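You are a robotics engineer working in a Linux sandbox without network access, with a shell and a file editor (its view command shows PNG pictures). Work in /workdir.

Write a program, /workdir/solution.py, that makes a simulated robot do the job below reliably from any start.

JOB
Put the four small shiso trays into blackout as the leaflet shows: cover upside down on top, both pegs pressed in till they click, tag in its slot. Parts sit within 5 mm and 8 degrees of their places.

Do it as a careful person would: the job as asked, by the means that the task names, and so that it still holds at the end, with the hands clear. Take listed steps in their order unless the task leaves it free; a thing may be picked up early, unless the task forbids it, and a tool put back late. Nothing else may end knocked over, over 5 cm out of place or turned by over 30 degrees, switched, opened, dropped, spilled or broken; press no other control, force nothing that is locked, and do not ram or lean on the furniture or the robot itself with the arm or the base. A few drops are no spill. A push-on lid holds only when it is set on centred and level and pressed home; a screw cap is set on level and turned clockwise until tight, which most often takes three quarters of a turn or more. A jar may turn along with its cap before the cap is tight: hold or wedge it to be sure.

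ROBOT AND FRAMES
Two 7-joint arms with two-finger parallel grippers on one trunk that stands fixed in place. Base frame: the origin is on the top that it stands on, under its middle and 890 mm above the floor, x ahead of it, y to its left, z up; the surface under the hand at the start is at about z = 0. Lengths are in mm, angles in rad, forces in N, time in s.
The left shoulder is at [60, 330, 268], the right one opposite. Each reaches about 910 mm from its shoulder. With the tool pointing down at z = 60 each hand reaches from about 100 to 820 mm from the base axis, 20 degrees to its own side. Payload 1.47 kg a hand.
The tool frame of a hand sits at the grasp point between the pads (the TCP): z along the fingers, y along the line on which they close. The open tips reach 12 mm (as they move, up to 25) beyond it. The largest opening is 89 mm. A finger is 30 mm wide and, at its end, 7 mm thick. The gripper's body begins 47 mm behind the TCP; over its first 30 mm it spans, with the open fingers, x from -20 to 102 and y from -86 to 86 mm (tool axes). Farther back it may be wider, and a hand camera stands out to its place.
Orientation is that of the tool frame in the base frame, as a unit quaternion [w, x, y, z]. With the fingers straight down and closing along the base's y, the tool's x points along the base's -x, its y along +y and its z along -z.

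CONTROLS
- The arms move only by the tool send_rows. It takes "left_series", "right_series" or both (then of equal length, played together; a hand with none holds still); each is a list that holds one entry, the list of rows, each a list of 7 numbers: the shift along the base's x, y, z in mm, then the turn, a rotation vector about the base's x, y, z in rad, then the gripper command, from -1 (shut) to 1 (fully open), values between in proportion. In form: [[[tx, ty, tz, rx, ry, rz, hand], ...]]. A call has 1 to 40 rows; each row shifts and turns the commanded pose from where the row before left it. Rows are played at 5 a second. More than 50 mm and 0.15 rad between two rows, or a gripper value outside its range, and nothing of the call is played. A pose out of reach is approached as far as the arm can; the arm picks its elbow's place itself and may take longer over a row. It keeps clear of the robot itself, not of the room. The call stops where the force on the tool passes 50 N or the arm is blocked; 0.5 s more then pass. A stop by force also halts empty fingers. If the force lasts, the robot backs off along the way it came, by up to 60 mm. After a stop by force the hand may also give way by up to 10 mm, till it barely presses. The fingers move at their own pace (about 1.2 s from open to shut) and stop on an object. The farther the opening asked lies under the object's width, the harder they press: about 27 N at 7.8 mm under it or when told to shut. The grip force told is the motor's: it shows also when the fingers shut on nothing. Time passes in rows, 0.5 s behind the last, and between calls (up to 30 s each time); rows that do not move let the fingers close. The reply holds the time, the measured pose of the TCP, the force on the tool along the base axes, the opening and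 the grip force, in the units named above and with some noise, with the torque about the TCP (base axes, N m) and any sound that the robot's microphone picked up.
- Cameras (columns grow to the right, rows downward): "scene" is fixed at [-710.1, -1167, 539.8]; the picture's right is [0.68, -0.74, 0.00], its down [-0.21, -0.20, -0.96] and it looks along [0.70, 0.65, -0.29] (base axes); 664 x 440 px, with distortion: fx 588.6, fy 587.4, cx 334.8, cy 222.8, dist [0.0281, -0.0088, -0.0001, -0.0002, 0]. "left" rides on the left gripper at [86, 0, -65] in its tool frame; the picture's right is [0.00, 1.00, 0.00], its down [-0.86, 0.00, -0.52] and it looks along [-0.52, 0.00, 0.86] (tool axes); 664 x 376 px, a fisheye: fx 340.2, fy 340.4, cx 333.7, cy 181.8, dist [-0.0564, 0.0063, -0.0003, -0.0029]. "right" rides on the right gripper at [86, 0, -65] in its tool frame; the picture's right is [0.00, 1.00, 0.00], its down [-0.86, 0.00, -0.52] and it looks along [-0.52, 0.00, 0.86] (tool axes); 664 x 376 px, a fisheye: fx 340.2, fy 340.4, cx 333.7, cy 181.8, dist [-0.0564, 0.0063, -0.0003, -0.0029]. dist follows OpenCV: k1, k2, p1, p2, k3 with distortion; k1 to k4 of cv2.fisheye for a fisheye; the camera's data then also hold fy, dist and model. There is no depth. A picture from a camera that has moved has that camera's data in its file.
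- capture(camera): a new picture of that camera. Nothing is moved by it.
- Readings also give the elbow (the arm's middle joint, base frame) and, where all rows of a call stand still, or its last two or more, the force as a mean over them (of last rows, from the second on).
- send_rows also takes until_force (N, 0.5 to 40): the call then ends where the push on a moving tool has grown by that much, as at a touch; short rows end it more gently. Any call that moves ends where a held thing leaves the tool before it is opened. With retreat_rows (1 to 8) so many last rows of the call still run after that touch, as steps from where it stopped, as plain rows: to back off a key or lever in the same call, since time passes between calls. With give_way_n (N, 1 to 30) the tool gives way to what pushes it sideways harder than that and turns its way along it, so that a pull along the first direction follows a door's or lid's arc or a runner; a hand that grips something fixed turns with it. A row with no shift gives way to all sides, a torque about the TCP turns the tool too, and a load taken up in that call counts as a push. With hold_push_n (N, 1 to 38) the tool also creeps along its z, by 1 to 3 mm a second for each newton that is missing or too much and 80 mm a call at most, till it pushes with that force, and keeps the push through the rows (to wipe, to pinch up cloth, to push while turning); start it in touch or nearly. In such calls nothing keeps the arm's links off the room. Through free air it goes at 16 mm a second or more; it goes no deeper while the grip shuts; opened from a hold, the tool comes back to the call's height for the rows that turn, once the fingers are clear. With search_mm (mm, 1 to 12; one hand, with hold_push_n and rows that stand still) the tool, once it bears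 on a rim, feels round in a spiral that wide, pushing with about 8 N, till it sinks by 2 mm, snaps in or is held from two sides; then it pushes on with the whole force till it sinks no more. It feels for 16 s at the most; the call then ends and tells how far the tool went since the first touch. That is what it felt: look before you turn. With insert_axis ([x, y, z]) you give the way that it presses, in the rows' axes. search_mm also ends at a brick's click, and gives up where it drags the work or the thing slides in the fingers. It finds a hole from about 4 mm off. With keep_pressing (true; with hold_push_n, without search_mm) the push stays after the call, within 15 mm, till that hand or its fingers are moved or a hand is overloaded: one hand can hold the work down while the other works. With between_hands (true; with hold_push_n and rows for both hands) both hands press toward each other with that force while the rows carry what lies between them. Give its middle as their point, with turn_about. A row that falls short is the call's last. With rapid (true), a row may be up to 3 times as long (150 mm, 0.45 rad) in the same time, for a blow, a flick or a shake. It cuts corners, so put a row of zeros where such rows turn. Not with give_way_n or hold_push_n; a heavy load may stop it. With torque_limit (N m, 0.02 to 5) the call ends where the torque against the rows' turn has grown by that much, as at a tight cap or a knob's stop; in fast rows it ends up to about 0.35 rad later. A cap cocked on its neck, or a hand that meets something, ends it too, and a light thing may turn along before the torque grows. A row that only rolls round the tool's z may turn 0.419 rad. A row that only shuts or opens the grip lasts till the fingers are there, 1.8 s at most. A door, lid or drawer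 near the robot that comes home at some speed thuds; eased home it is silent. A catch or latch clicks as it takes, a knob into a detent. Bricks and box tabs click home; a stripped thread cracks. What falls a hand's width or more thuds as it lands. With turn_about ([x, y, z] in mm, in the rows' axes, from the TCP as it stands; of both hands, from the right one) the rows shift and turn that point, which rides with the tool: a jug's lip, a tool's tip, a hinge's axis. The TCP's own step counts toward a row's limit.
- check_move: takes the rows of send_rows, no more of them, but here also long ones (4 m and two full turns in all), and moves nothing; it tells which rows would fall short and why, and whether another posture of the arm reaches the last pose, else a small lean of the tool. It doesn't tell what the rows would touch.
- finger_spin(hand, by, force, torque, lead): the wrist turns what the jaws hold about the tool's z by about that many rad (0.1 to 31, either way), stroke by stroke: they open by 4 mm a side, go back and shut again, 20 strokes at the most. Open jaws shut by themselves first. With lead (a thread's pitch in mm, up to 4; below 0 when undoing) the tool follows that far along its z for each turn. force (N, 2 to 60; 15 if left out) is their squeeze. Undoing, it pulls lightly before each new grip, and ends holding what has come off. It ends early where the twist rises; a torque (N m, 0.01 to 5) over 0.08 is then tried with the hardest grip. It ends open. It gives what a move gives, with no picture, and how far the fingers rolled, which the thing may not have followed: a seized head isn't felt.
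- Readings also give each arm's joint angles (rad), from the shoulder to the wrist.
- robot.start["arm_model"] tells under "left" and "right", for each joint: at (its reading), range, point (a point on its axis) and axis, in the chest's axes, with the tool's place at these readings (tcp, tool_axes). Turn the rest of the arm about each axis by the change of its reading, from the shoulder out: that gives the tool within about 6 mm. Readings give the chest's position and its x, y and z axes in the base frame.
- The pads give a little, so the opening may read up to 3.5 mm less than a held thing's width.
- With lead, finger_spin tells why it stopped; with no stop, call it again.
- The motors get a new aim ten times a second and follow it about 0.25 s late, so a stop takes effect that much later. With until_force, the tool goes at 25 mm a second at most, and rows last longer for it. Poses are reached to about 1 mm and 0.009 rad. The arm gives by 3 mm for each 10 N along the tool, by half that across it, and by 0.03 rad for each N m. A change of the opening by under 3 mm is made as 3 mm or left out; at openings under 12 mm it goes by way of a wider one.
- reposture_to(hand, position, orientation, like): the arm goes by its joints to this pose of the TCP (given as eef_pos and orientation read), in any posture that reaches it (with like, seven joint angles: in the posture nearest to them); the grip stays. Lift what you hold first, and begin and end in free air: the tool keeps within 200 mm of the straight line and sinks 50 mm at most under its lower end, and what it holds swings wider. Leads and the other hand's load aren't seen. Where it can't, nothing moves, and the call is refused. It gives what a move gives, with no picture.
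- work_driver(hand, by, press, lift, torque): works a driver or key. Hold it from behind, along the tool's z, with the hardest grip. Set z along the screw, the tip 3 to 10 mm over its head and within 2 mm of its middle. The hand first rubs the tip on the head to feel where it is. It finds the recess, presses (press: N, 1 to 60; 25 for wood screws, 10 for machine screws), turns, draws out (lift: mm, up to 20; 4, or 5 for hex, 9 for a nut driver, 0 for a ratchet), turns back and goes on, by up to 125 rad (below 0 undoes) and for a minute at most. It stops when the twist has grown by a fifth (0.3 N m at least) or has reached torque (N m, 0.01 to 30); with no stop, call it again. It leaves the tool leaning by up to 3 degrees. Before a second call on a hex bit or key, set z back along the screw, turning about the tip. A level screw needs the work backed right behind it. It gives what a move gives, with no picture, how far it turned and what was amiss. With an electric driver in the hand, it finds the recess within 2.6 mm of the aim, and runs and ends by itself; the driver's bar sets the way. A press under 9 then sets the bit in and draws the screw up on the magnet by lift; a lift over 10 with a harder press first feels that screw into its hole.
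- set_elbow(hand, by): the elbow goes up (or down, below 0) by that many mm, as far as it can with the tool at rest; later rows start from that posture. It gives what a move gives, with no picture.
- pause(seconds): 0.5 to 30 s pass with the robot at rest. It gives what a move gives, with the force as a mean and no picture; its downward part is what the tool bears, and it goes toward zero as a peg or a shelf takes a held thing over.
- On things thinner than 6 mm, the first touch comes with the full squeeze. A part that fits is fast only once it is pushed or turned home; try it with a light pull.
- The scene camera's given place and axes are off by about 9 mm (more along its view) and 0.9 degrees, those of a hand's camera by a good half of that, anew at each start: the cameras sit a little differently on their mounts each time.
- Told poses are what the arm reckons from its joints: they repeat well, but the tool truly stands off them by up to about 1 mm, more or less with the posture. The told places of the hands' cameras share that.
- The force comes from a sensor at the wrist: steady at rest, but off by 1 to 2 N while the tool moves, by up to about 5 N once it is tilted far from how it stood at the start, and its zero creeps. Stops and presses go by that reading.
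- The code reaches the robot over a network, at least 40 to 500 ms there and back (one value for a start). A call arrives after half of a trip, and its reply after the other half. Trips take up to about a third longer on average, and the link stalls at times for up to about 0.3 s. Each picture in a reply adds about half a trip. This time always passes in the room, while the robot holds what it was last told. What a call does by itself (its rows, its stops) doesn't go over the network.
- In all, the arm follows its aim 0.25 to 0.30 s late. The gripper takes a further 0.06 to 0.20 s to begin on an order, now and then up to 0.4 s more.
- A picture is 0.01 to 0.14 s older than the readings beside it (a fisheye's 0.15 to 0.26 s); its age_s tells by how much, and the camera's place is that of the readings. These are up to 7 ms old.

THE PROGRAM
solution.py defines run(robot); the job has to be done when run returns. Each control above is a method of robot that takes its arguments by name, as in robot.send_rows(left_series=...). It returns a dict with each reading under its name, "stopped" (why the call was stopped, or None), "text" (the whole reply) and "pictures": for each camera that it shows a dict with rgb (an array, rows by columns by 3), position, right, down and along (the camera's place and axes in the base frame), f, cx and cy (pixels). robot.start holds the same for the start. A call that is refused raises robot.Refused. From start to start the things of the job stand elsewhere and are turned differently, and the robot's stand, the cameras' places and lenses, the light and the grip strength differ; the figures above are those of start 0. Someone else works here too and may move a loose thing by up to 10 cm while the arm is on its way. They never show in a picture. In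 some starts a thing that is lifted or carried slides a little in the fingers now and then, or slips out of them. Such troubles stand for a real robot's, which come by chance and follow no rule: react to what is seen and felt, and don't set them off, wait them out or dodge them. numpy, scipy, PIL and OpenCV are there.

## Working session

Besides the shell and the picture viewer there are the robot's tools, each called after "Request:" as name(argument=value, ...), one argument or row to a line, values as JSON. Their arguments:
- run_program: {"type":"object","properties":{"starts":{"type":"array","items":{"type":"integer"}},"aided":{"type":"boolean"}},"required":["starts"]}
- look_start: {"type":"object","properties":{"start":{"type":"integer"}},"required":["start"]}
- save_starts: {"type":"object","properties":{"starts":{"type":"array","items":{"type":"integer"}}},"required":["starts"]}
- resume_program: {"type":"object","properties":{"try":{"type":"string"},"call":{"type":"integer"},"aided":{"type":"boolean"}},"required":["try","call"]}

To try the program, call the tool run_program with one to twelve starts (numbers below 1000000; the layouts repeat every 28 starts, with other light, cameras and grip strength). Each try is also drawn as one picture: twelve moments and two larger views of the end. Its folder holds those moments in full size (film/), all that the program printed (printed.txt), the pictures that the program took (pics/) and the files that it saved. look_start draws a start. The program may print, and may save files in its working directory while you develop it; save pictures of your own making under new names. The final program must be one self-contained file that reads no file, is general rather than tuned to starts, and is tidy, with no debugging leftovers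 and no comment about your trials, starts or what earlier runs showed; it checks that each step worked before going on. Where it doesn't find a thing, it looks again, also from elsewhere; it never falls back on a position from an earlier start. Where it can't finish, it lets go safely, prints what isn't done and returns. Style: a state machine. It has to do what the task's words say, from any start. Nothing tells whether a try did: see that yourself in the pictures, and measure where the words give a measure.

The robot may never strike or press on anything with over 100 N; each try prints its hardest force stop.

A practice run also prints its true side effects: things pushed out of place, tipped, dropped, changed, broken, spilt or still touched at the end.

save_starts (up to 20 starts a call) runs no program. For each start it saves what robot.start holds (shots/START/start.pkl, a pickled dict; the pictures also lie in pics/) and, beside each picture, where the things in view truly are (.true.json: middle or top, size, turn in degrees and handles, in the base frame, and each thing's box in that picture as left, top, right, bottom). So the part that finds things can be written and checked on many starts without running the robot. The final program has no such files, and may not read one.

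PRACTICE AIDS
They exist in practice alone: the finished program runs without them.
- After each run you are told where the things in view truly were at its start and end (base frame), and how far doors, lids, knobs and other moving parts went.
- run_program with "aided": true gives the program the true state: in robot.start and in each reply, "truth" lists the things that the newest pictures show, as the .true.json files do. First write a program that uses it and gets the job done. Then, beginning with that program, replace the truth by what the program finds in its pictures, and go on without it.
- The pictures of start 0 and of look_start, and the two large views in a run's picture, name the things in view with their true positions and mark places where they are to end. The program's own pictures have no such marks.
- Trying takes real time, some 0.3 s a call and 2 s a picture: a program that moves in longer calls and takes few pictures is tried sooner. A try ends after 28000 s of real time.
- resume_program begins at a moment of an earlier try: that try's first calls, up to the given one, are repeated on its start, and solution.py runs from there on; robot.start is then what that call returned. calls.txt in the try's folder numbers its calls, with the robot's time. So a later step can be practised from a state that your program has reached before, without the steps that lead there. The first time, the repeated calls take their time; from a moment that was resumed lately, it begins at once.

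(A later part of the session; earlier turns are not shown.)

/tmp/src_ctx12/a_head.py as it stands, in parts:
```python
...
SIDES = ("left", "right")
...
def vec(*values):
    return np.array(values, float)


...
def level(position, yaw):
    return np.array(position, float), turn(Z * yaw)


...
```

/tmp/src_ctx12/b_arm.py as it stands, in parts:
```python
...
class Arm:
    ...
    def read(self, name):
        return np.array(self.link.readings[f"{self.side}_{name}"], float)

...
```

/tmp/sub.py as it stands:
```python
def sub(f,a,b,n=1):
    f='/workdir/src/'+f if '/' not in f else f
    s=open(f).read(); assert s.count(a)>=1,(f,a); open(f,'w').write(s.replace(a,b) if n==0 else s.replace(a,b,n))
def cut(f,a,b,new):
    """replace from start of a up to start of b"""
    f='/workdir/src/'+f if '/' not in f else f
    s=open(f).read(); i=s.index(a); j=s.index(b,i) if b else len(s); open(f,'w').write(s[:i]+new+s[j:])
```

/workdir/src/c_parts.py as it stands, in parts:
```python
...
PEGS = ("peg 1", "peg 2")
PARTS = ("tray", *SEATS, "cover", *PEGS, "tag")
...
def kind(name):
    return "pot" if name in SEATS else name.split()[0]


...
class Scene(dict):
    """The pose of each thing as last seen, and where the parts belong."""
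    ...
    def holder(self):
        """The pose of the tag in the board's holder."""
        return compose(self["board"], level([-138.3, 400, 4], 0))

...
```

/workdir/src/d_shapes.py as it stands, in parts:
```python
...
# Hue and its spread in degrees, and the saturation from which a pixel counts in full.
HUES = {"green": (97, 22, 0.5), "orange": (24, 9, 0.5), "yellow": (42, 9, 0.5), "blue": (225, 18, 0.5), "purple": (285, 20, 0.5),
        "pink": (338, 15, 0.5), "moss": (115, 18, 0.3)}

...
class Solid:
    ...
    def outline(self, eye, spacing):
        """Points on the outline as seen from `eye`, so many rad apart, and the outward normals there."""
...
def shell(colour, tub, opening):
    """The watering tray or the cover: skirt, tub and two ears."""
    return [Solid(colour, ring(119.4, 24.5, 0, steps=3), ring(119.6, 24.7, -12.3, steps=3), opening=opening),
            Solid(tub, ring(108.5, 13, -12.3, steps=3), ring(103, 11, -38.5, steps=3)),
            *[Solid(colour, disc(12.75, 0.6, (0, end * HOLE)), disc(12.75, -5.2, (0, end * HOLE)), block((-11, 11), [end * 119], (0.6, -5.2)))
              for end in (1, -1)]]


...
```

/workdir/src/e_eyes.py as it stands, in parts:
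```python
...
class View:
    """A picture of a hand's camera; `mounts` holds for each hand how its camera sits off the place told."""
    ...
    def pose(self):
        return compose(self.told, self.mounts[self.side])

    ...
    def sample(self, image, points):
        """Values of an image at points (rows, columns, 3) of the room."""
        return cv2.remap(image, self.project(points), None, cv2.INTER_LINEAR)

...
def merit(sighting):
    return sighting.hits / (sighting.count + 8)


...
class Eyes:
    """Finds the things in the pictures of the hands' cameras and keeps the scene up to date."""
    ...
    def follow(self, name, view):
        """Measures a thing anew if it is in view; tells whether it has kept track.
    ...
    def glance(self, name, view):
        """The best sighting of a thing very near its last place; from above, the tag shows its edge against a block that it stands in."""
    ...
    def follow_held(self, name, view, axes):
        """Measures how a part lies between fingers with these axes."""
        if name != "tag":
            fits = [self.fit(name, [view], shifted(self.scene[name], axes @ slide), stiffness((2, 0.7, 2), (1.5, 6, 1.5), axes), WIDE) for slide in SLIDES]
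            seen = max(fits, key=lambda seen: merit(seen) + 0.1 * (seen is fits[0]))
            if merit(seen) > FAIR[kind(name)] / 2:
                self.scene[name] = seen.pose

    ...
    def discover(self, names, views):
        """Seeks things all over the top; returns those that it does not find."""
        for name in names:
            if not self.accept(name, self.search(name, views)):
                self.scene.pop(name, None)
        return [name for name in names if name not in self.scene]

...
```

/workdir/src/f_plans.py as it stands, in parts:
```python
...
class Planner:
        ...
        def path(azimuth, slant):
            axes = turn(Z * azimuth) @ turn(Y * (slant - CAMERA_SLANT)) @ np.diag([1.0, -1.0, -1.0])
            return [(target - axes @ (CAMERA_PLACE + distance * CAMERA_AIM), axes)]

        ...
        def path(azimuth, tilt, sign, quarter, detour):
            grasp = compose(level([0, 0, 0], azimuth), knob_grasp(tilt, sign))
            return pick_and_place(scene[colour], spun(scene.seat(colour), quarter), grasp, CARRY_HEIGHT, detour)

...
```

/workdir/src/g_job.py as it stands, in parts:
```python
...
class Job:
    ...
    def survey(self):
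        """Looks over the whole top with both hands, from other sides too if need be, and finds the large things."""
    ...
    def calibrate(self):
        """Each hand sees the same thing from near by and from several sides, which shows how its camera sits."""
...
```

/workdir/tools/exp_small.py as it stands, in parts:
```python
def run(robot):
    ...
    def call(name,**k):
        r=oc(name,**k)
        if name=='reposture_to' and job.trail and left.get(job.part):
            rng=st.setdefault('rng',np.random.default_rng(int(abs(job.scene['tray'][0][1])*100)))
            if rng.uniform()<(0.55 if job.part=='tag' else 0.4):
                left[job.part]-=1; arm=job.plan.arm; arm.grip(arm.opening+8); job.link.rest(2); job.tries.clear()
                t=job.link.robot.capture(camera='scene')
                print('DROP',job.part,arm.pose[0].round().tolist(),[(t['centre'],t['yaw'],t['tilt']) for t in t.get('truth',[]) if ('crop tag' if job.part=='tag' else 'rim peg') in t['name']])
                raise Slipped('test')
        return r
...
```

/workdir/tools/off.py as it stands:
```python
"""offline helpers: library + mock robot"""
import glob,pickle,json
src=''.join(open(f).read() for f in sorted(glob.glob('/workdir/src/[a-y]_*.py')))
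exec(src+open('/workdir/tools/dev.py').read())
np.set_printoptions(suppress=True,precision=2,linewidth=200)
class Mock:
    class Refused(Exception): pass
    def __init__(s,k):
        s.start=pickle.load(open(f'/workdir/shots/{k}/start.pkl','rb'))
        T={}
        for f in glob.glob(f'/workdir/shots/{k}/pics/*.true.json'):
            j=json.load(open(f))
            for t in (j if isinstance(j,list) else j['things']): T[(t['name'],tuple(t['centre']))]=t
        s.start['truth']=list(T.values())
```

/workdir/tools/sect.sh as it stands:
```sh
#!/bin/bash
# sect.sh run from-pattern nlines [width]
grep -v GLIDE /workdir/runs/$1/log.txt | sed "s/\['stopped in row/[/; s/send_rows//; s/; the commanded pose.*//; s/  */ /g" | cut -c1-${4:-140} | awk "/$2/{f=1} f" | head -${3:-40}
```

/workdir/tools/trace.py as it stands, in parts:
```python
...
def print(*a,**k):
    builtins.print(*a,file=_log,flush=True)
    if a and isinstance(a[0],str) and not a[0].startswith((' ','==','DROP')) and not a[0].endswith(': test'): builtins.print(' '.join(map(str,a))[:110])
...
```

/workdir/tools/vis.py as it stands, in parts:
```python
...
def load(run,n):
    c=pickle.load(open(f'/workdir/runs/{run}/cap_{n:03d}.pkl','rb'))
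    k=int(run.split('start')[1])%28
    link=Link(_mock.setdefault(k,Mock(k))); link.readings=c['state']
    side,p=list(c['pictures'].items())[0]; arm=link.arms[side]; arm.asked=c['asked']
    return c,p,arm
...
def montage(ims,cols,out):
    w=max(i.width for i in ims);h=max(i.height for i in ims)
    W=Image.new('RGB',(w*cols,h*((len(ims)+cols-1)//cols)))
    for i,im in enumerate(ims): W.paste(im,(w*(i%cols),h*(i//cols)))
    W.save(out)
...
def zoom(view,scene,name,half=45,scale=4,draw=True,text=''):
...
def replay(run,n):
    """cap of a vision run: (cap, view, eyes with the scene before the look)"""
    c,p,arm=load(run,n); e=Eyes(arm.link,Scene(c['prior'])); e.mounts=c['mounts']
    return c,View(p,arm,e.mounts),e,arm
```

```bash
cd /workdir && cat > /tmp/v3.py <<'E'
exec(open('/workdir/tools/vis.py').read())
import sys
# hue/saturation/value just inside the outlines, over many starts
runs=sorted(os.path.basename(d) for p in ('044','046','047','049','051') for d in glob.glob(f'/workdir/runs/{p}_start*'))
rows=[]
for run in runs:
    H={}
    for n in range(11,17):
        c,v,e,arm=replay(run,n)
        c2=pickle.load(open(f'/workdir/runs/{run}/cap_017.pkl','rb')); sc=Scene(c2['prior']); v.mounts=c2['mounts']
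        for nm in ('orange','peg 1','peg 2','purple','pink','tray'):
            if nm not in sc: continue
            p,st,k=v.outline(sc,nm)
            if len(p)<10: continue
            rgb=v.sample(v.rgb,(p-st*2)[:,None]); hsv=cv2.cvtColor(rgb,cv2.COLOR_RGB2HSV)[:,0]
            H.setdefault((kind(nm) if 'peg' in nm else nm,v.side),[]).append(hsv[hsv[:,1]>0.25])
    out=''
    for nm in ('orange','peg','purple','pink','tray'):
        best=[np.vstack(H[nm,s]) for s in SIDES if (nm,s) in H]
        out+=f' {nm}:'+','.join(f'{np.median(h[:,0]):.0f}/{np.percentile(h[:,0],85):.0f}/{np.median(h[:,2]):.1f}' for h in best if len(h)>20)
    print(run[3:],out)
E
python3 /tmp/v3.py | cut -c1-170
```

```text
_start56  orange:32/35/1.0,31/32/1.0 peg:44/47/0.7,41/43/0.7 purple:285/293/0.8 pink:334/337/1.0,336/342/0.9 tray:97/100/0.8,93/97/0.9
_start57  orange:30/33/1.0,30/31/0.9 peg:39/43/0.8,41/46/0.7 purple:302/308/0.8,289/300/0.7 pink:340/343/1.0,337/345/1.0 tray:90/93/0.8,92/95/0.9
_start58  orange:31/33/1.0,30/31/0.8 peg:39/48/0.8 purple:294/301/0.8 pink:338/346/1.0,336/344/0.8 tray:91/93/0.9,93/95/0.7
_start59  orange:30/31/0.9,30/33/1.0 peg:44/47/0.9,48/52/1.0 purple:289/296/0.7,283/292/0.8 pink:337/340/1.0,333/340/1.0 tray:95/98/0.8,93/97/1.0
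_start60  orange:31/33/0.8,32/33/0.9 peg:43/49/0.6,45/49/0.7 purple:280/288/0.8,279/283/0.8 pink:333/339/0.8,333/342/1.0 tray:94/97/0.7,95/99/0.9
_start61  orange:31/34/1.0,27/33/0.9 peg:40/45/0.7,41/44/0.7 purple:285/293/0.8 pink:335/337/1.0,337/339/0.9 tray:96/99/0.8,94/98/0.9
_start62  orange:30/31/1.0,29/31/0.8 peg:41/48/0.8,39/46/0.7 purple:279/282/0.9 pink:328/337/1.0,332/334/0.9 tray:95/99/0.8,95/102/0.8
_start63  orange:28/29/0.9,28/30/0.9 peg:40/45/0.8,43/45/0.9 purple:301/314/0.6 pink:341/348/0.9,337/342/1.0 tray:90/92/0.8,93/96/0.8
_start64  orange:29/31/1.0,28/30/0.8 peg:40/44/0.7,39/43/0.7 purple:293/300/0.7 pink:339/342/1.0,339/346/0.9 tray:94/97/0.8,92/94/0.8
_start65  orange:35/41/1.0,31/33/1.0 peg:45/51/1.0,46/50/0.8 purple:300/308/0.8,290/296/0.7 pink:338/341/1.0,338/346/0.9 tray:92/95/0.9,92/94/0.9
_start66  orange:30/32/0.8,28/30/0.8 peg:49/51/0.6,43/47/0.6 purple:277/283/0.7,285/296/0.6 pink:334/336/0.8,339/345/0.8 tray:101/104/0.7,94/97/0.8
_start67  orange:28/30/0.9,29/31/0.9 peg:42/45/0.7,41/47/0.8 purple:296/303/0.6,290/301/0.7 pink:341/345/0.9,339/344/0.9 tray:94/97/0.7,93/95/0.8
_start68  orange:28/29/0.8,28/29/0.7 peg:40/46/0.7,39/44/0.6 purple:288/295/0.7,289/291/0.5 pink:338/345/0.9,339/345/0.8 tray:93/96/0.8,92/94/0.7
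_start69  orange:30/32/0.9,29/31/0.9 peg:45/48/0.7,43/46/0.8 purple:282/289/0.7 pink:336/339/0.9,338/340/1.0 tray:99/101/0.7,93/96/0.9
_start70  orange:29/30/0.9,29/31/0.9 peg:42/46/0.7,38/45/0.7 purple:287/295/0.7 pink:337/339/0.9,337/346/1.0 tray:97/98/0.7,92/95/0.9
_start71  orange:29/32/0.9,33/34/1.0 peg:44/47/0.7,44/46/0.9 purple:284/291/0.7 pink:337/339/0.8,331/338/1.0 tray:97/100/0.7,92/96/0.9
_start72  orange:27/28/0.8,29/31/0.8 peg:43/45/0.7 purple:288/297/0.7 pink:339/345/0.8,336/337/0.9 tray:94/97/0.6,96/102/0.8
_start73  orange:30/31/0.9 peg:46/51/0.7 purple: pink:334/346/1.0 tray:92/95/0.9,91/93/0.8
_start74  orange:30/34/0.9,29/31/0.9 peg:41/46/0.7,41/46/0.7 purple:282/285/0.7,282/284/0.8 pink:335/340/0.9,334/343/0.9 tray:94/98/0.8,94/99/0.9
_start75  orange:29/31/0.7 peg:48/53/0.6 purple:273/274/0.7 pink:330/336/0.8 tray:98/102/0.8,96/100/0.6
_start76  orange:31/32/0.8,29/30/0.9 peg:44/51/0.7,43/47/0.8 purple:274/278/0.8 pink:330/338/0.8,334/344/0.9 tray:97/100/0.8,94/97/0.9
_start77  orange:29/31/0.7,30/31/0.8 peg:44/47/0.5 purple:279/286/0.7 pink:333/335/0.7,330/336/0.8 tray:100/103/0.6,98/103/0.8
_start78  orange:32/33/0.9,30/31/0.9 peg:46/52/0.7,42/47/0.7 purple:280/289/0.8,290/292/0.7 pink:334/337/0.9,338/344/0.9 tray:98/102/0.8,92/95/0.9
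_start79  orange:31/33/0.9,29/31/0.9 peg:43/46/0.7,41/44/0.7 purple:286/301/0.8 pink:338/344/0.9,338/343/1.0 tray:93/95/0.8,91/93/0.8
_start80  orange:31/32/0.9,30/33/0.9 peg:45/48/0.6,46/48/0.7 purple:287/295/0.7,287/298/0.7 pink:338/341/0.9,337/345/0.9 tray:96/99/0.8,93/95/1.0
_start81  orange:33/34/1.0 peg:41/56/0.7 purple:275/279/0.8 pink:328/337/0.9 tray:97/100/0.9,96/99/0.8
_start82  orange:29/30/0.8,30/32/0.8 peg:43/47/0.5,44/47/0.6 purple:280/283/0.7 pink:334/340/0.8,333/335/0.9 tray:96/101/0.7,95/101/0.8
_start83  orange:28/30/0.9,29/32/0.9 peg:40/42/0.6,41/45/0.6 purple:296/304/0.6 pink:340/342/0.9,338/340/0.9 tray:94/96/0.7,94/97/0.9
_start84  orange:29/31/0.9,29/30/0.8 peg:44/48/0.7,40/44/0.6 purple:278/284/0.8 pink:334/335/0.9,336/341/1.0 tray:100/103/0.7,94/98/0.8
_start85  orange:29/30/0.9,30/31/0.8 peg:44/48/0.6,42/47/0.5 purple:282/292/0.8,279/295/0.6 pink:337/339/0.9,335/342/0.8 tray:99/101/0.7,98/101/0.7
_start86  orange:28/29/0.8,27/29/0.8 peg:41/45/0.7 purple:286/289/0.7 pink:339/344/0.8,340/347/0.8 tray:93/95/0.7,93/96/0.8
_start87  orange:28/30/0.9,30/32/1.0 peg:43/45/0.8,41/47/0.8 purple:292/297/0.7,290/302/0.7 pink:339/342/0.9,339/346/0.9 tray:94/97/0.7,91/93/1.0
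_start100  orange:29/31/0.8,29/31/0.9 peg:44/47/0.9 purple:290/298/0.7 pink:339/345/0.9,338/342/1.0 tray:93/94/0.8,94/98/0.9
_start101  orange:28/29/0.8 peg:44/48/0.7 purple: pink:338/340/0.8 tray:93/95/0.8,94/96/0.7
_start94  orange:30/31/0.8,29/31/0.9 peg:45/46/0.7,43/47/0.7 purple:292/303/0.7,289/296/0.7 pink:339/342/0.9,339/345/0.9 tray:95/97/0.7,92/94/0.8
_start95  orange:28/31/1.0,29/32/0.9 peg:40/42/0.9,39/46/0.8 purple:308/316/0.8,294/303/0.7 pink:342/345/1.0,341/347/0.9 tray:89/92/0.8,91/93/0.8
_start96  orange:28/30/0.9,28/31/0.8 peg:40/46/0.7,41/46/0.8 purple:287/296/0.8,288/292/0.7 pink:338/344/0.9,338/345/0.9 tray:93/96/0.8,93/96/0.8
_start97  orange:29/31/0.8,29/30/0.8 peg:45/47/0.6,44/46/0.7 purple:284/292/0.7,285/290/0.6 pink:337/340/0.8,337/341/0.8 tray:98/100/0.7,95/98/0.8
_start98  orange:29/30/0.9,30/31/0.9 peg:42/46/0.7,42/45/0.8 purple:289/295/0.7 pink:338/339/0.9,339/345/0.9 tray:96/98/0.7,92/95/0.9
_start99  orange:30/32/1.0,29/30/0.9 peg:43/45/0.8,44/46/0.9 purple:293/301/0.7 pink:339/341/0.9,339/341/0.9 tray:93/96/0.7,90/93/0.9
_start106  orange:34/38/1.0,30/33/1.0 peg:40/43/0.8,40/48/0.7 purple:297/303/0.9,292/299/0.7 pink:336/340/1.0,337/343/1.0 tray:92/95/0.9,91/93/0.9
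_start107  orange:28/31/0.9,29/30/1.0 peg:40/43/0.8,42/46/0.7 purple:285/301/0.8 pink:335/342/0.9,335/339/0.9 tray:93/95/0.8,93/97/0.9
_start108  orange:29/32/0.9,29/30/0.9 peg:45/47/0.7,44/46/0.7 purple:287/294/0.7,293/301/0.6 pink:338/341/0.9,343/348/0.9 tray:96/99/0.8,93/94/0.9
_start109  orange:29/30/1.0 peg: purple:294/296/0.8 pink:337/339/1.0 tray:90/93/0.9
_start110  orange:29/32/0.9,28/29/0.9 peg:40/44/0.7,39/44/0.7 purple:290/293/0.8 pink:339/345/0.9,340/342/0.9 tray:92/95/0.8,90/93/0.8
_start111  orange:29/30/0.9,41/45/1.0 peg:41/44/0.6,44/59/1.0 purple:285/290/0.7 pink:336/338/0.9,318/327/1.0 tray:96/99/0.7,85/89/1.0
_start112  orange:29/30/0.9,29/31/0.9 peg:43/46/0.6,43/46/0.8 purple:283/291/0.7 pink:337/340/0.9,336/341/0.9 tray:98/101/0.7,94/99/0.8
_start113  orange:29/31/0.9,31/32/0.9 peg:43/48/0.6,45/49/0.6 purple:281/289/0.7,278/292/0.7 pink:337/339/0.9,335/342/0.9 tray:100/102/0.8,99/102/0.8
```

```bash
cd /workdir && cat > tools/regress.py <<'E'
"""replays looks and surveys of saved runs: python3 tools/regress.py half(0/1) mode prefix..."""
exec(open('/workdir/tools/vis.py').read())
import sys,time,re
half,mode=int(sys.argv[1]),sys.argv[2]
runs=sorted(os.path.basename(d) for p in sys.argv[3:] for d in glob.glob(f'/workdir/runs/{p}*'))[half::2]
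TN={'tray':'watering','cover':'cover','tag':'crop tag','pot':'shiso','peg':'rim peg'}
def err(n,p,T):
    k=kind(n); c=[t for t in T or [] if TN.get(k,'?') in t['name']]
    if not c: return -1
    mid=p[0]+p[1]@{'tray':vec(9,0,-20)}.get(k,Z*{'pot':31.5,'tag':25,'cover':-20}.get(k,0))
    return min(np.linalg.norm(t['centre']-mid) for t in c)
for run in runs:
    N=len(glob.glob(f'/workdir/runs/{run}/cap_*'))
    if mode=='survey':
        log=open(f'/workdir/runs/{run}/log.txt').read(); f=[int(x) for x in re.findall(r'found (\d+)',log.split('== seat_pot')[0])]
        views=[]; e=None; T=[]
        for n in range(1,f[-1]+1):
            c,p,arm=load(run,n); T+=c['truth'] or []
            e=e or Eyes(arm.link,Scene(unseen=level([0,0,0],0))); views.append(View(p,arm,e.mounts))
        M={}; oa=e.accept
        def accept(name,seen): M[name]=merit(seen); return oa(name,seen)
        e.accept=accept
        e.survey(views[:f[0]]); del e.scene['unseen']; e.scene['tag']=e.scene.holder(); e.calibrate(views); e.discover(PEGS,views)
        for n in PARTS[:-1]: print(run,0,n.replace(' ',''),n in e.scene,round(M.get(n,0),2),round(err(n,e.scene[n],T),1) if n in e.scene else 999,flush=True)
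        continue
    for n in range(1,N+1):
        c=pickle.load(open(f'/workdir/runs/{run}/cap_{n:03d}.pkl','rb'))
        names=[x for x in c['names'] if kind(x) in mode.split(',')]
        if not names: continue
        c,v,e,arm=replay(run,n)
        if c['held']: e.follow_held(c['held'],v,arm.pose[1])
        for x in c['names']:
            if x not in names and x!='tray': continue
            ok=e.follow(x,v); s=e.glance(x,v)
            if x in names: print(run,n,x.replace(' ',''),ok,round(merit(s),2) if s.count>=15 else -1,round(err(x,e.scene[x],c['truth']),1),flush=True)
E
cat > tools/rsum.py <<'E'
import sys,numpy as np,collections
for f in sys.argv[1:]:
    D=collections.defaultdict(list)
    for l in open(f):
        w=l.split(); D[w[2].rstrip('12')].append((w[3]=='True',float(w[4]),float(w[5])))
    print(f)
    for k,v in sorted(D.items()):
        a=np.array(v,float); m=a[a[:,1]>=0,1]
        print(f'  {k:7s} n {len(a):4d} missed {int((a[:,0]==0).sum())} merit min {m.min():.2f} p2 {np.percentile(m,2):.2f} p10 {np.percentile(m,10):.2f} med {np.median(m):.2f} err med {np.median(a[:,2]):.2f} p98 {np.percentile(a[:,2],98):.1f} >4: {(a[:,2]>4).sum()}')
E
cat > tools/reg.sh <<'E'
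#!/bin/bash
# tools/reg.sh out mode prefixes
o=$1; shift; cd /workdir; python3 tools/regress.py 0 "$@" > /tmp/r0 & python3 tools/regress.py 1 "$@" > /tmp/r1; wait; cat /tmp/r0 /tmp/r1 > /tmp/$o.txt; python3 tools/rsum.py /tmp/$o.txt
E
chmod +x tools/reg.sh; time tools/reg.sh look_a pot,peg,tray 044 051; time tools/reg.sh sur_a survey 044_start6 051
```

```text
/tmp/look_a.txt
  blue    n   65 missed 0 merit min 0.67 p2 0.67 p10 0.70 med 0.86 err med 0.80 p98 1.5 >4: 0
  orange  n   63 missed 0 merit min 0.39 p2 0.43 p10 0.78 med 0.87 err med 0.80 p98 2.1 >4: 0
  peg     n  225 missed 0 merit min 0.41 p2 0.59 p10 0.72 med 0.78 err med 0.90 p98 4.2 >4: 6
  pink    n   64 missed 0 merit min 0.69 p2 0.73 p10 0.80 med 0.88 err med 0.90 p98 2.2 >4: 0
  purple  n   67 missed 0 merit min 0.59 p2 0.61 p10 0.64 med 0.83 err med 1.00 p98 2.1 >4: 1
  tray    n  375 missed 1 merit min 0.19 p2 0.51 p10 0.65 med 0.78 err med 0.80 p98 2.1 >4: 0
/tmp/sur_a.txt
  blue    n   16 missed 0 merit min 0.75 p2 0.77 p10 0.80 med 0.88 err med 0.95 p98 1.8 >4: 0
  cover   n   16 missed 0 merit min 0.56 p2 0.61 p10 0.73 med 0.81 err med 0.90 p98 1.5 >4: 0
  orange  n   16 missed 0 merit min 0.73 p2 0.74 p10 0.81 med 0.89 err med 0.85 p98 1.9 >4: 0
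  peg     n   32 missed 0 merit min 0.71 p2 0.74 p10 0.78 med 0.83 err med 0.80 p98 1.6 >4: 0
  pink    n   16 missed 0 merit min 0.81 p2 0.82 p10 0.85 med 0.88 err med 0.80 p98 1.4 >4: 0
  purple  n   16 missed 0 merit min 0.75 p2 0.76 p10 0.77 med 0.81 err med 0.95 p98 1.4 >4: 0
  tray    n   16 missed 0 merit min 0.86 p2 0.86 p10 0.87 med 0.90 err med 0.70 p98 1.3 >4: 0
real	1m25.210s
user	2m10.772s
sys	0m2.156s

real	6m37.882s
user	10m36.907s
sys	0m5.002s
```

```bash
cd /workdir && cat > /tmp/e5.py <<'E'
exec(open('/tmp/sub.py').read())
sub('d_shapes.py','"orange": (24, 9, 0.5), "yellow": (42, 9, 0.5), "blue": (225, 18, 0.5), "purple": (285, 20, 0.5),','"orange": (29, 11, 0.5), "yellow": (46, 11, 0.5), "blue": (225, 18, 0.5), "purple": (290, 20, 0.5),')
sub('d_shapes.py','"pink": (338, 15, 0.5)','"pink": (335, 16, 0.5)')
E
python3 /tmp/e5.py; tools/reg.sh look_b pot,peg,tray 044 051; awk '$4=="False" || ($5>=0 && $5<0.45) || $6>4' /tmp/look_b.txt;  tools/reg.sh sur_b survey 044_start6 051
```

```text
/tmp/look_b.txt
  blue    n   65 missed 0 merit min 0.67 p2 0.67 p10 0.70 med 0.86 err med 0.80 p98 1.5 >4: 0
  orange  n   63 missed 0 merit min 0.71 p2 0.71 p10 0.76 med 0.82 err med 0.80 p98 2.0 >4: 0
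  peg     n  225 missed 0 merit min 0.54 p2 0.60 p10 0.72 med 0.78 err med 0.90 p98 4.2 >4: 6
  pink    n   64 missed 0 merit min 0.69 p2 0.71 p10 0.78 med 0.88 err med 0.90 p98 1.8 >4: 0
  purple  n   67 missed 0 merit min 0.59 p2 0.61 p10 0.65 med 0.83 err med 1.00 p98 3.3 >4: 1
  tray    n  375 missed 1 merit min 0.19 p2 0.51 p10 0.65 med 0.78 err med 0.80 p98 2.1 >4: 0
044_start58 42 peg1 True 0.81 4.2
044_start62 45 tray False 0.19 0.7
044_start62 46 tray True 0.41 0.7
051_start108 54 peg2 True 0.79 4.4
051_start110 61 tray True 0.29 0.5
051_start112 33 purple True 0.82 4.2
044_start59 44 tray True 0.42 0.4
044_start63 36 tray True 0.44 0.5
044_start67 40 peg1 True 0.77 17.1
044_start67 41 peg1 True 0.74 5.0
051_start113 40 peg1 True 0.82 4.5
051_start113 50 peg2 True 0.75 4.2
/tmp/sur_b.txt
  blue    n   16 missed 0 merit min 0.75 p2 0.77 p10 0.80 med 0.88 err med 1.00 p98 1.8 >4: 0
  cover   n   16 missed 0 merit min 0.56 p2 0.61 p10 0.73 med 0.81 err med 0.90 p98 1.5 >4: 0
  orange  n   16 missed 0 merit min 0.82 p2 0.83 p10 0.84 med 0.87 err med 0.85 p98 1.9 >4: 0
  peg     n   32 missed 0 merit min 0.72 p2 0.74 p10 0.78 med 0.83 err med 0.80 p98 1.6 >4: 0
  pink    n   16 missed 0 merit min 0.81 p2 0.82 p10 0.85 med 0.88 err med 0.80 p98 1.4 >4: 0
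  purple  n   16 missed 0 merit min 0.76 p2 0.76 p10 0.78 med 0.81 err med 0.95 p98 1.4 >4: 0
  tray    n   16 missed 0 merit min 0.86 p2 0.86 p10 0.87 med 0.90 err med 0.70 p98 1.3 >4: 0
```

```bash
cd /workdir && grep -B4 -A8 "see 40 " runs/044_start67/log.txt | grep -v GLIDE | cut -c1-170; grep -B3 -A3 "see 33 " runs/051_start112/log.txt | grep -v GLIDE | cut -c1-170; cat > /tmp/v1.py <<'E'
exec(open('/workdir/tools/vis.py').read())
ims=[]
for run,n,nm in (('044_start67',40,'peg 1'),('051_start112',33,'purple')):
    c,v,e,arm=replay(run,n)
    if 'tray' in c['names']: e.follow('tray',v)
    e.follow(nm,v); print(e.scene[nm][0],e.scene[nm][1], [ (t['centre'],t['tilt']) for t in c['truth'] if ('peg' if 'peg' in nm else 'shiso') in t['name']])
    ims.append(zoom(v,e.scene,nm,half=40 if 'peg' in nm else 120,scale=6 if 'peg' in nm else 2))
montage(ims,2,'view/m.png')
E
python3 /tmp/v1.py
```

```text
   plan right 0.1 tilt 25 args [1.57, 0.0]
   see 40  peg 1 [187.5, 105.4, 28.9] yaw 3 tilt 0 ERR [0.5, -0.6, -17.1] ttilt 0 moved 17.1
== place_peg peg 1 735.0
== peg_to_tray peg 1 735.0
   plan right 0.6 tilt 0 args [0.0, 4.71]
   see 41  peg 1 [187.7, 103.6, 41.5] yaw -6 tilt 3 ERR [0.7, -2.4, -4.5] ttilt 0 moved 12.7
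      send_rows right 5 758.6 [187.6, 102.3, 69.3] F [0.1, -0.3, -0.2] w 25.5 []
   plan right 0.3 tilt 25 args [1.57, 0.0]
   see 33  tray [334.1, -191.6, 48.0] yaw 180 tilt 0 ERR [-0.9, -0.6, -0.0] ttilt 0 moved 1.1
   see 33  orange [279.7, -136.4, 14.0] yaw 180 tilt 0 ERR [-0.3, -0.4, -0.5] ttilt 0 moved 1.1
   see 33  blue [279.1, -246.3, 14.0] yaw 180 tilt 0 ERR [0.1, -0.3, -0.5] ttilt 0 moved 1.1
   see 33  purple [388.3, -136.1, 14.0] yaw 180 tilt 0 ERR [0.3, -1.1, -0.5] ttilt 0 moved 0.2
   see 33  pink [388.0, -247.0, 14.5] yaw 90 tilt 0 ERR [-0.1, -1.0, -0.0] ttilt 0 moved 0.7
== lay_cover cover 436.9
[187.54 105.39  28.94] [[ 1.   -0.05 -0.  ]
 [ 0.05  1.   -0.  ]
 [ 0.    0.    1.  ]] [([187.0, 106.0, 46.0], 0), ([187.0, 55.0, 29.0], 0)]
[ 388.49 -135.34   13.99] [[-1. -0. -0.]
 [ 0. -1.  0.]
 [-0.  0.  1.]] [([388.0, -135.0, 46.0], 0), ([280.0, -136.0, 46.0], 0), ([388.0, -246.0, 46.0], 0), ([279.0, -246.0, 46.0], 0)]
```

View /workdir/view/m.png

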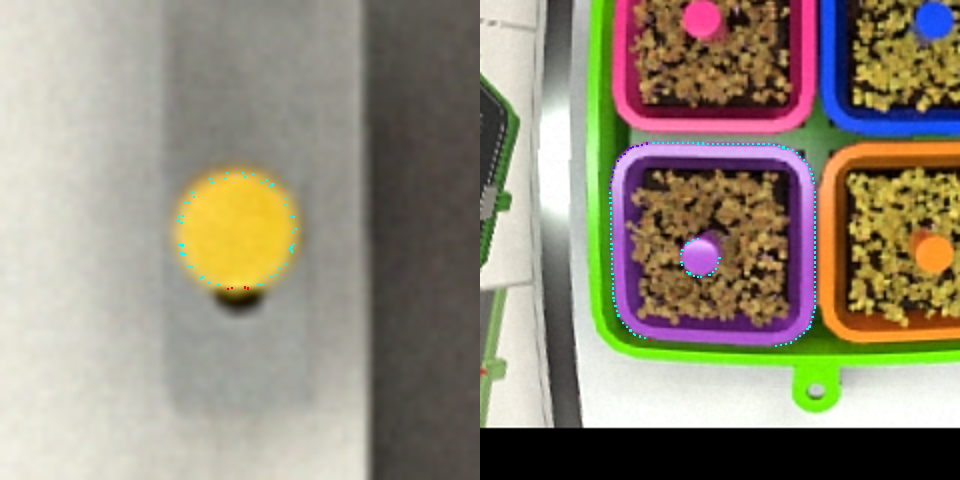

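```bash
cd /workdir && tools/reg.sh look_c0 pot 044 046 049 051 047; sed -i 's/"purple": (290, 20, 0.5)/"purple": (290, 20, 0.33)/' src/d_shapes.py; tools/reg.sh look_c pot 044 046 049 051 047; awk '$4=="False" || ($5>=0 && $5<0.55) || $6>2.6' /tmp/look_c.txt
```

```text
/tmp/look_c0.txt
  blue    n  153 missed 0 merit min 0.67 p2 0.67 p10 0.72 med 0.87 err med 0.80 p98 1.5 >4: 0
  orange  n  152 missed 0 merit min 0.62 p2 0.69 p10 0.76 med 0.83 err med 0.80 p98 1.5 >4: 0
  pink    n  151 missed 0 merit min 0.69 p2 0.73 p10 0.80 med 0.89 err med 0.80 p98 1.8 >4: 0
  purple  n  155 missed 0 merit min 0.59 p2 0.63 p10 0.70 med 0.85 err med 0.90 p98 2.9 >4: 1
/tmp/look_c.txt
  blue    n  153 missed 0 merit min 0.67 p2 0.67 p10 0.72 med 0.87 err med 0.80 p98 1.5 >4: 0
  orange  n  152 missed 0 merit min 0.62 p2 0.69 p10 0.76 med 0.83 err med 0.80 p98 1.5 >4: 0
  pink    n  151 missed 0 merit min 0.69 p2 0.73 p10 0.80 med 0.89 err med 0.80 p98 1.8 >4: 0
  purple  n  155 missed 0 merit min 0.71 p2 0.74 p10 0.80 med 0.88 err med 0.90 p98 1.9 >4: 0
044_start63 29 orange True 0.81 3.0
```

```bash
cd /workdir && tools/sect.sh 051_start106 "DROP tag .204" 60 170 | grep -v "GLIDE\|^   plan"; echo; tools/sect.sh 051_start112 "DROP peg 2" 40 170 | grep -v GLIDE; echo;  tools/sect.sh 051_start110 "== drag_part" 14 170 | grep -v GLIDE; echo; tools/sect.sh 051_start113 "== drag_part" 14 170 | grep -v GLIDE
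```

```text
DROP tag [204.0, 80.0, 153.0] [([284.0, 39.0, 33.0], 152.0, 180)]
insert_tag: test
== recover tag 892.2
== find_again tag 896.0
 plan right 0.2 tilt 25 args [0.79, 0.0]
 plan right 0.3 tilt 20 args [0.09, 0.79]
 plan left 0.3 tilt 20 args [3.3, 0.79]
 plan left 0.2 tilt 20 args [5.11, 0.79]
 plan right 0.5 tilt 20 args [7.98, 0.79]
 plan left 0.3 tilt 20 args [10.14, 0.79]
 plan left 0.5 tilt 25 args [4.71, 0.0]
 plan left 0.1 tilt 25 args [4.71, 0.0]
 plan left 0.7 tilt 25 args [2.44, 0.0]
 plan left 0.6 tilt 25 args [4.71, 0.0]
 plan left 0.3 tilt 25 args [-0.7, 0.0]
 plan right 0.4 tilt 25 args [-1.57, 0.0]
 plan right 0.1 tilt 25 args [-1.57, 0.0]
 plan right 0.6 tilt 15 args [-0.7, 0.17]
 plan right 0.4 tilt 25 args [-1.92, 0.0]
 plan right 0.7 tilt 25 args [2.79, 0.0]
 found 68 False 0.46 92 tag
== find_again tag 1121.2
 plan right 0.2 tilt 25 args [3.14, 0.0]
 plan left 0.4 tilt 20 args [0.52, 0.79]
 found 70 True 0.79 92 tag [256.5, 3.6, 5.9] yaw -71 tilt 84 ERR [-12.6, -15.5, -24.5] ttilt 180
== place_tag tag 1168.1
== drag_part tag 1168.1
 plan left -0.0 tilt 0 args [[17.97, 24.02, 0.0], 0.0, 0.0, 0.0, -1.0]
 see 71 board [323.7, -199.9, 8.0] yaw -0 tilt 0 moved 0.1
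 see 71 tag [256.5, 3.6, 5.9] yaw -71 tilt 84 ERR [-12.6, -15.5, -24.5] ttilt 180 moved 0.0
 left 1208.6 [278.9, 29.9, 72.3] F [-0.1, 0.6, -0.9] w 1.6 [ 5 (left hand): the force on the tool passed its limit at 50 N (the readings are from after the stop)
drag_part: stopped in row 5 (left hand): the force on the tool passed its limit at 50 N (the readings are from after the stop)
== recover tag 1208.6
 plan left 0.2 tilt 25 args [0.0, 0.0]
 see 72 tag [308.3, 85.3, 9.7] yaw -44 tilt 90 ERR [-0.4, 0.2, -0.4] ttilt 90 moved 96.8
 slow 3.3
== place_tag tag 1221.2
== shift_part tag 1221.2
 plan right 1.2 tilt 0 args [[22.1, 0.0, 37.0], 0.0]
 see 73 board [324.2, -200.2, 8.0] yaw -0 tilt 0 moved 0.5
 see 73 tag [308.4, 86.1, 10.6] yaw -146 tilt 91 ERR [-0.1, 1.0, 0.2] ttilt 90 moved 1.3
 right 5 1251.7 [291.1, 52.8, 32.2] F [0.0, 0.5, 0.3] w 56.4 []
 plan right 1.0 tilt 0 args [[22.1, 0.0, 37.0], 0.0]
 right 3 1265.3 [306.2, 83.1, 33.1] F [-0.1, 0.6, 0.2] w 46.0 [ 8 (right hand): TOUCH']
 see 74 tag [273.3, 100.6, 9.8] yaw -23 tilt 91 ERR [-0.6, 1.0, -0.4] ttilt 90 moved 1.1
== place_tag tag 1270.3
== insert_tag tag 1270.3
 plan right 1.0 tilt 33 args [[26.49, 0.0, 36.68], 0.0]
 see 75 board [324.2, -200.2, 8.0] yaw -0 tilt 0 moved 0.0
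 see 75 tag [272.3, 100.4, 9.4] yaw 114 tilt 90 ERR [-1.5, 1.0, -0.5] ttilt 90 moved 1.1
 right 5 1287.6 [304.7, 82.9, 36.2] F [-0.2, 0.4, 0.4] w 56.8 []
 right 1295.9 [252.1, 218.0, 278.8] F [0.0, 0.1, -0.2] w 54.0 ['heard: thud']
DROP tag [252.0, 218.0, 279.0] [([176.0, 320.0, 2.0], -179.0, 90)]
insert_tag: test
== recover tag 1298.7
== find_again tag 1302.4
 plan right 0.2 tilt 25 args [1.57, 0.0]
 found 76 True 0.88 92 tag [174.5, 344.9, 1.3] yaw 126 tilt 90 ERR [-0.8, -0.1, -0.6] ttilt 90
== place_tag tag 1310.9
place_tag: no way to take tag

DROP peg 2 [489.0, -314.0, 212.0] [([351.0, -42.0, 17.0], 26.0, 90), ([489.0, -277.0, 9.0], -2.0, 90)]
shift_part: test
== recover peg 2 588.7
== find_again peg 2 592.1
 plan right 0.4 tilt 25 args [0.0, 0.0]
 found 41 True 0.73 42 peg 2 [487.6, -276.5, 8.1] yaw -95 tilt 90 ERR [-1.4, 0.5, -0.9] ttilt 90
== place_peg peg 1 603.9
== drag_part peg 2 603.9
 plan right 3.6 tilt 0 args [[-5.1, -59.78, 0.0], 0.0, 5.5, 0.0, 1.0]
 see 42 peg 2 [488.6, -276.0, 8.1] yaw -93 tilt 90 ERR [-0.4, 1.0, -0.9] ttilt 90 moved 1.2
 right 2 640.5 [487.5, -284.6, 41.1] F [0.5, 0.1, 0.8] w 0.0 [ 15 (right hand): TOUCH']
 right 644.2 [483.7, -342.4, 31.7] F [-0.9, 5.5, 7.2] w 0.0 []
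 right 645.6 [483.7, -342.8, 31.7] F [0.2, 4.7, 5.9] w 0.0 []
 plan right 0.3 tilt 25 args [1.57, 0.0]
 see 43 peg 2 [489.1, -276.0, 9.0] yaw -95 tilt 90 ERR [-0.9, 1.0, -0.0] ttilt 90 moved 60.0
== place_peg peg 1 656.4
place_peg: no way to take peg 2
== recover peg 2 656.4
 plan right 0.3 tilt 25 args [1.57, 0.0]
 see 44 peg 2 [488.6, -276.8, 9.0] yaw -93 tilt 90 ERR [-1.4, 0.2, -0.0] ttilt 90 moved 0.9
== place_peg peg 1 689.6
place_peg: no way to take peg 2
== recover peg 2 689.6
 plan right 0.2 tilt 25 args [1.57, 0.0]
 see 45 peg 2 [488.7, -276.7, 9.0] yaw -93 tilt 90 ERR [-1.3, 0.3, -0.0] ttilt 90 moved 0.2
== place_peg peg 1 719.3
place_peg: no way to take peg 2
== recover peg 2 719.3
 plan right 0.1 tilt 25 args [1.57, 0.0]
 see 46 peg 2 [488.7, -276.7, 9.0] yaw -92 tilt 90 ERR [-1.3, 0.3, -0.0] ttilt 90 moved 0.0
== place_peg peg 1 750.1
place_peg: no way to take peg 2
== recover peg 2 750.1
 plan right 0.1 tilt 25 args [2.36, 0.0]
 see 47 peg 2 [489.0, -276.8, 9.0] yaw -92 tilt 90 ERR [-1.0, 0.2, -0.0] ttilt 90 moved 0.3
== place_peg peg 1 781.6
place_peg: no way to take peg 2
== recover peg 2 781.6
 plan right 0.2 tilt 25 args [1.57, 0.0]
 see 48 peg 2 [488.8, -276.6, 9.0] yaw -92 tilt 90 ERR [-1.2, 0.4, -0.0] ttilt 90 moved 0.3

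== drag_part peg 2 581.7
 plan right 0.9 tilt 0 args [[19.3, 56.81, 0.0], 0.0, 4.71, 0.0, 1.0]
 see 42 peg 2 [209.4, 165.5, 17.0] yaw -102 tilt 90 ERR [0.4, -0.5, -0.0] ttilt 90 moved 0.3
 right 2 606.4 [211.7, 174.4, 49.8] F [0.2, 0.1, 0.8] w 0.0 [ 15 (right hand): TOUCH']
 plan right 0.2 tilt 25 args [1.57, 0.0]
 see 43 peg 2 [218.1, 191.2, 27.6] yaw 0 tilt 6 ERR [0.1, 1.2, 1.6] ttilt 180 moved 34.6
== place_peg peg 2 620.7
== peg_to_tray peg 2 620.7
 plan right 0.4 tilt 6 args [[0.0, 0.0, 27.67], 0.52]
 see 44 peg 2 [217.4, 191.2, 26.0] yaw 70 tilt 180 ERR [-0.6, 1.2, -0.0] ttilt 180 moved 1.8
peg_to_tray: the way has to be planned anew
== place_peg peg 2 631.5
== shift_part peg 2 631.5
 plan right 0.8 tilt 25 args [[3.71, 0.0, -13.15], 3.67]

== drag_part tag 928.5
no free route for the left arm
 plan left 2.6 tilt 20 args [[-59.63, 6.67, 0.0], 0.0, 2.36, 0.35, -1.0]
 see 58 board [324.9, -200.0, 8.0] yaw -0 tilt 0 moved 0.2
 see 58 tag [-48.4, 61.6, 1.7] yaw 151 tilt 90 ERR [-0.7, -0.5, -0.3] ttilt 90 moved 0.7
 left 2 981.0 [-40.7, 93.2, 30.8] F [0.2, 0.5, 0.3] w 0.0 [ 16 (left hand): TOUCH']
 plan right 0.4 tilt 25 args [3.93, 0.0]
 see 59 tag [-87.7, 62.9, 3.5] yaw 141 tilt 94 ERR [0.6, -0.4, 1.0] ttilt 89 moved 21.1
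== place_tag tag 1008.2
== shift_part tag 1008.2
 plan right 1.8 tilt 24 args [[25.82, 0.0, 30.91], 0.0]
 see 60 board [326.8, -200.8, 8.0] yaw -0 tilt 0 moved 2.0
 see 60 tag [-87.1, 63.9, 1.5] yaw -176 tilt 89 ERR [0.9, 0.7, 1.2] ttilt 89 moved 2.3
shift_part: the way has to be planned anew
```

```bash
cd /workdir && grep -n "left the tool" runs/049_start101/log.txt | cut -c1-120; n=$(grep -n "left the tool" runs/049_start101/log.txt | head -1 | cut -d: -f1); sed -n "$((n-12)),$((n+6))p" runs/049_start101/log.txt | cut -c1-200; echo; for f in runs/04[0-9]_start*/log.txt; do grep -A8 "== shift_part peg" $f | grep "send_rows [a-z]* 5 " | awk -v f=$(basename $(dirname $f)) '{print f,$(NF-1)}'; done | awk '{c[int($2+0.5)]++} END{for(k in c) print k,c[k]}' | sort -n
```

```text
336:      send_rows left  770.4 [173.6, 580.9, 103.8] F [0.2, 0.4, 0.5] w 0.0 ['stopped in row 7 (left hand): the held t
337:shift_part: stopped in row 7 (left hand): the held thing left the tool; the commanded pose is now the measured one
   plan left 1.1 tilt 10 args [0.09, 0.26]
   found 45 True 0.75 86 peg 1 [480.3, 359.7, 9.0] yaw -18 tilt 90 ERR [-0.7, 0.7, -2.0] ttilt 97
== place_peg peg 1 745.7
== shift_part peg 2 745.7
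      GLIDE right 1.09 0.0 0.02 [0.59, -0.73, -1.31, 1.7, -0.68, 1.59, -1.21] [0.59, -0.73, -1.31, 1.7, -0.68, 1.59, -1.21]
      GLIDE left 1.96 0.31 0.01 [-0.07, -0.13, 0.07, 2.22, -0.01, 0.88, 0.09] [-0.24, -0.23, -0.24, 2.37, 0.14, 1.04, 0.36]
      GLIDE left 1.2 0.32 0.01 [-0.24, -0.23, -0.24, 2.37, 0.14, 1.04, 0.36] [-0.38, -0.33, -0.56, 2.53, 0.27, 1.21, 0.64]
      GLIDE left 1.3 0.42 0.02 [-0.38, -0.33, -0.56, 2.53, 0.27, 1.21, 0.64] [-0.81, -0.15, -0.49, 2.56, 0.16, 1.1, 0.4]
   plan left 1.8 tilt 25 args [2.0, 0.0]
   see 46  peg 2 [170.9, 583.6, 17.0] yaw -38 tilt 90 ERR [-1.1, -0.4, 0.0] ttilt 90 moved 0.5
      send_rows left 5 767.0 [174.8, 581.5, 39.3] F [0.1, 0.3, 0.1] w 37.7 []
      send_rows left  768.7 [176.9, 582.1, 39.8] F [5.7, 1.2, 0.3] w 25.5 []
      send_rows left  770.4 [173.6, 580.9, 103.8] F [0.2, 0.4, 0.5] w 0.0 ['stopped in row 7 (left hand): the held thing left the tool; the commanded pose is now the measured one']
shift_part: stopped in row 7 (left hand): the held thing left the tool; the commanded pose is now the measured one
== recover peg 2 770.4
      send_rows left  773.9 [173.1, 580.5, 169.0] F [0.0, 0.2, 0.2] w 38.1 ['heard: thud']
== find_again peg 2 773.9
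      GLIDE right 0.9 0.0 0.02 [0.59, -0.73, -1.31, 1.7, -0.68, 1.58, -1.21] [0.59, -0.73, -1.31, 1.7, -0.68, 1.58, -1.21]
      GLIDE left 1.59 0.64 0.0 [-0.82, -0.3, -0.47, 2.48, 0.09, 1.31, 0.53] [-0.79, -0.53, -0.17, 2.6, -0.14, 1.28, 1.17]

0 1
26 16
27 1
31 1
38 1
43 1
44 22
45 3
46 1
```

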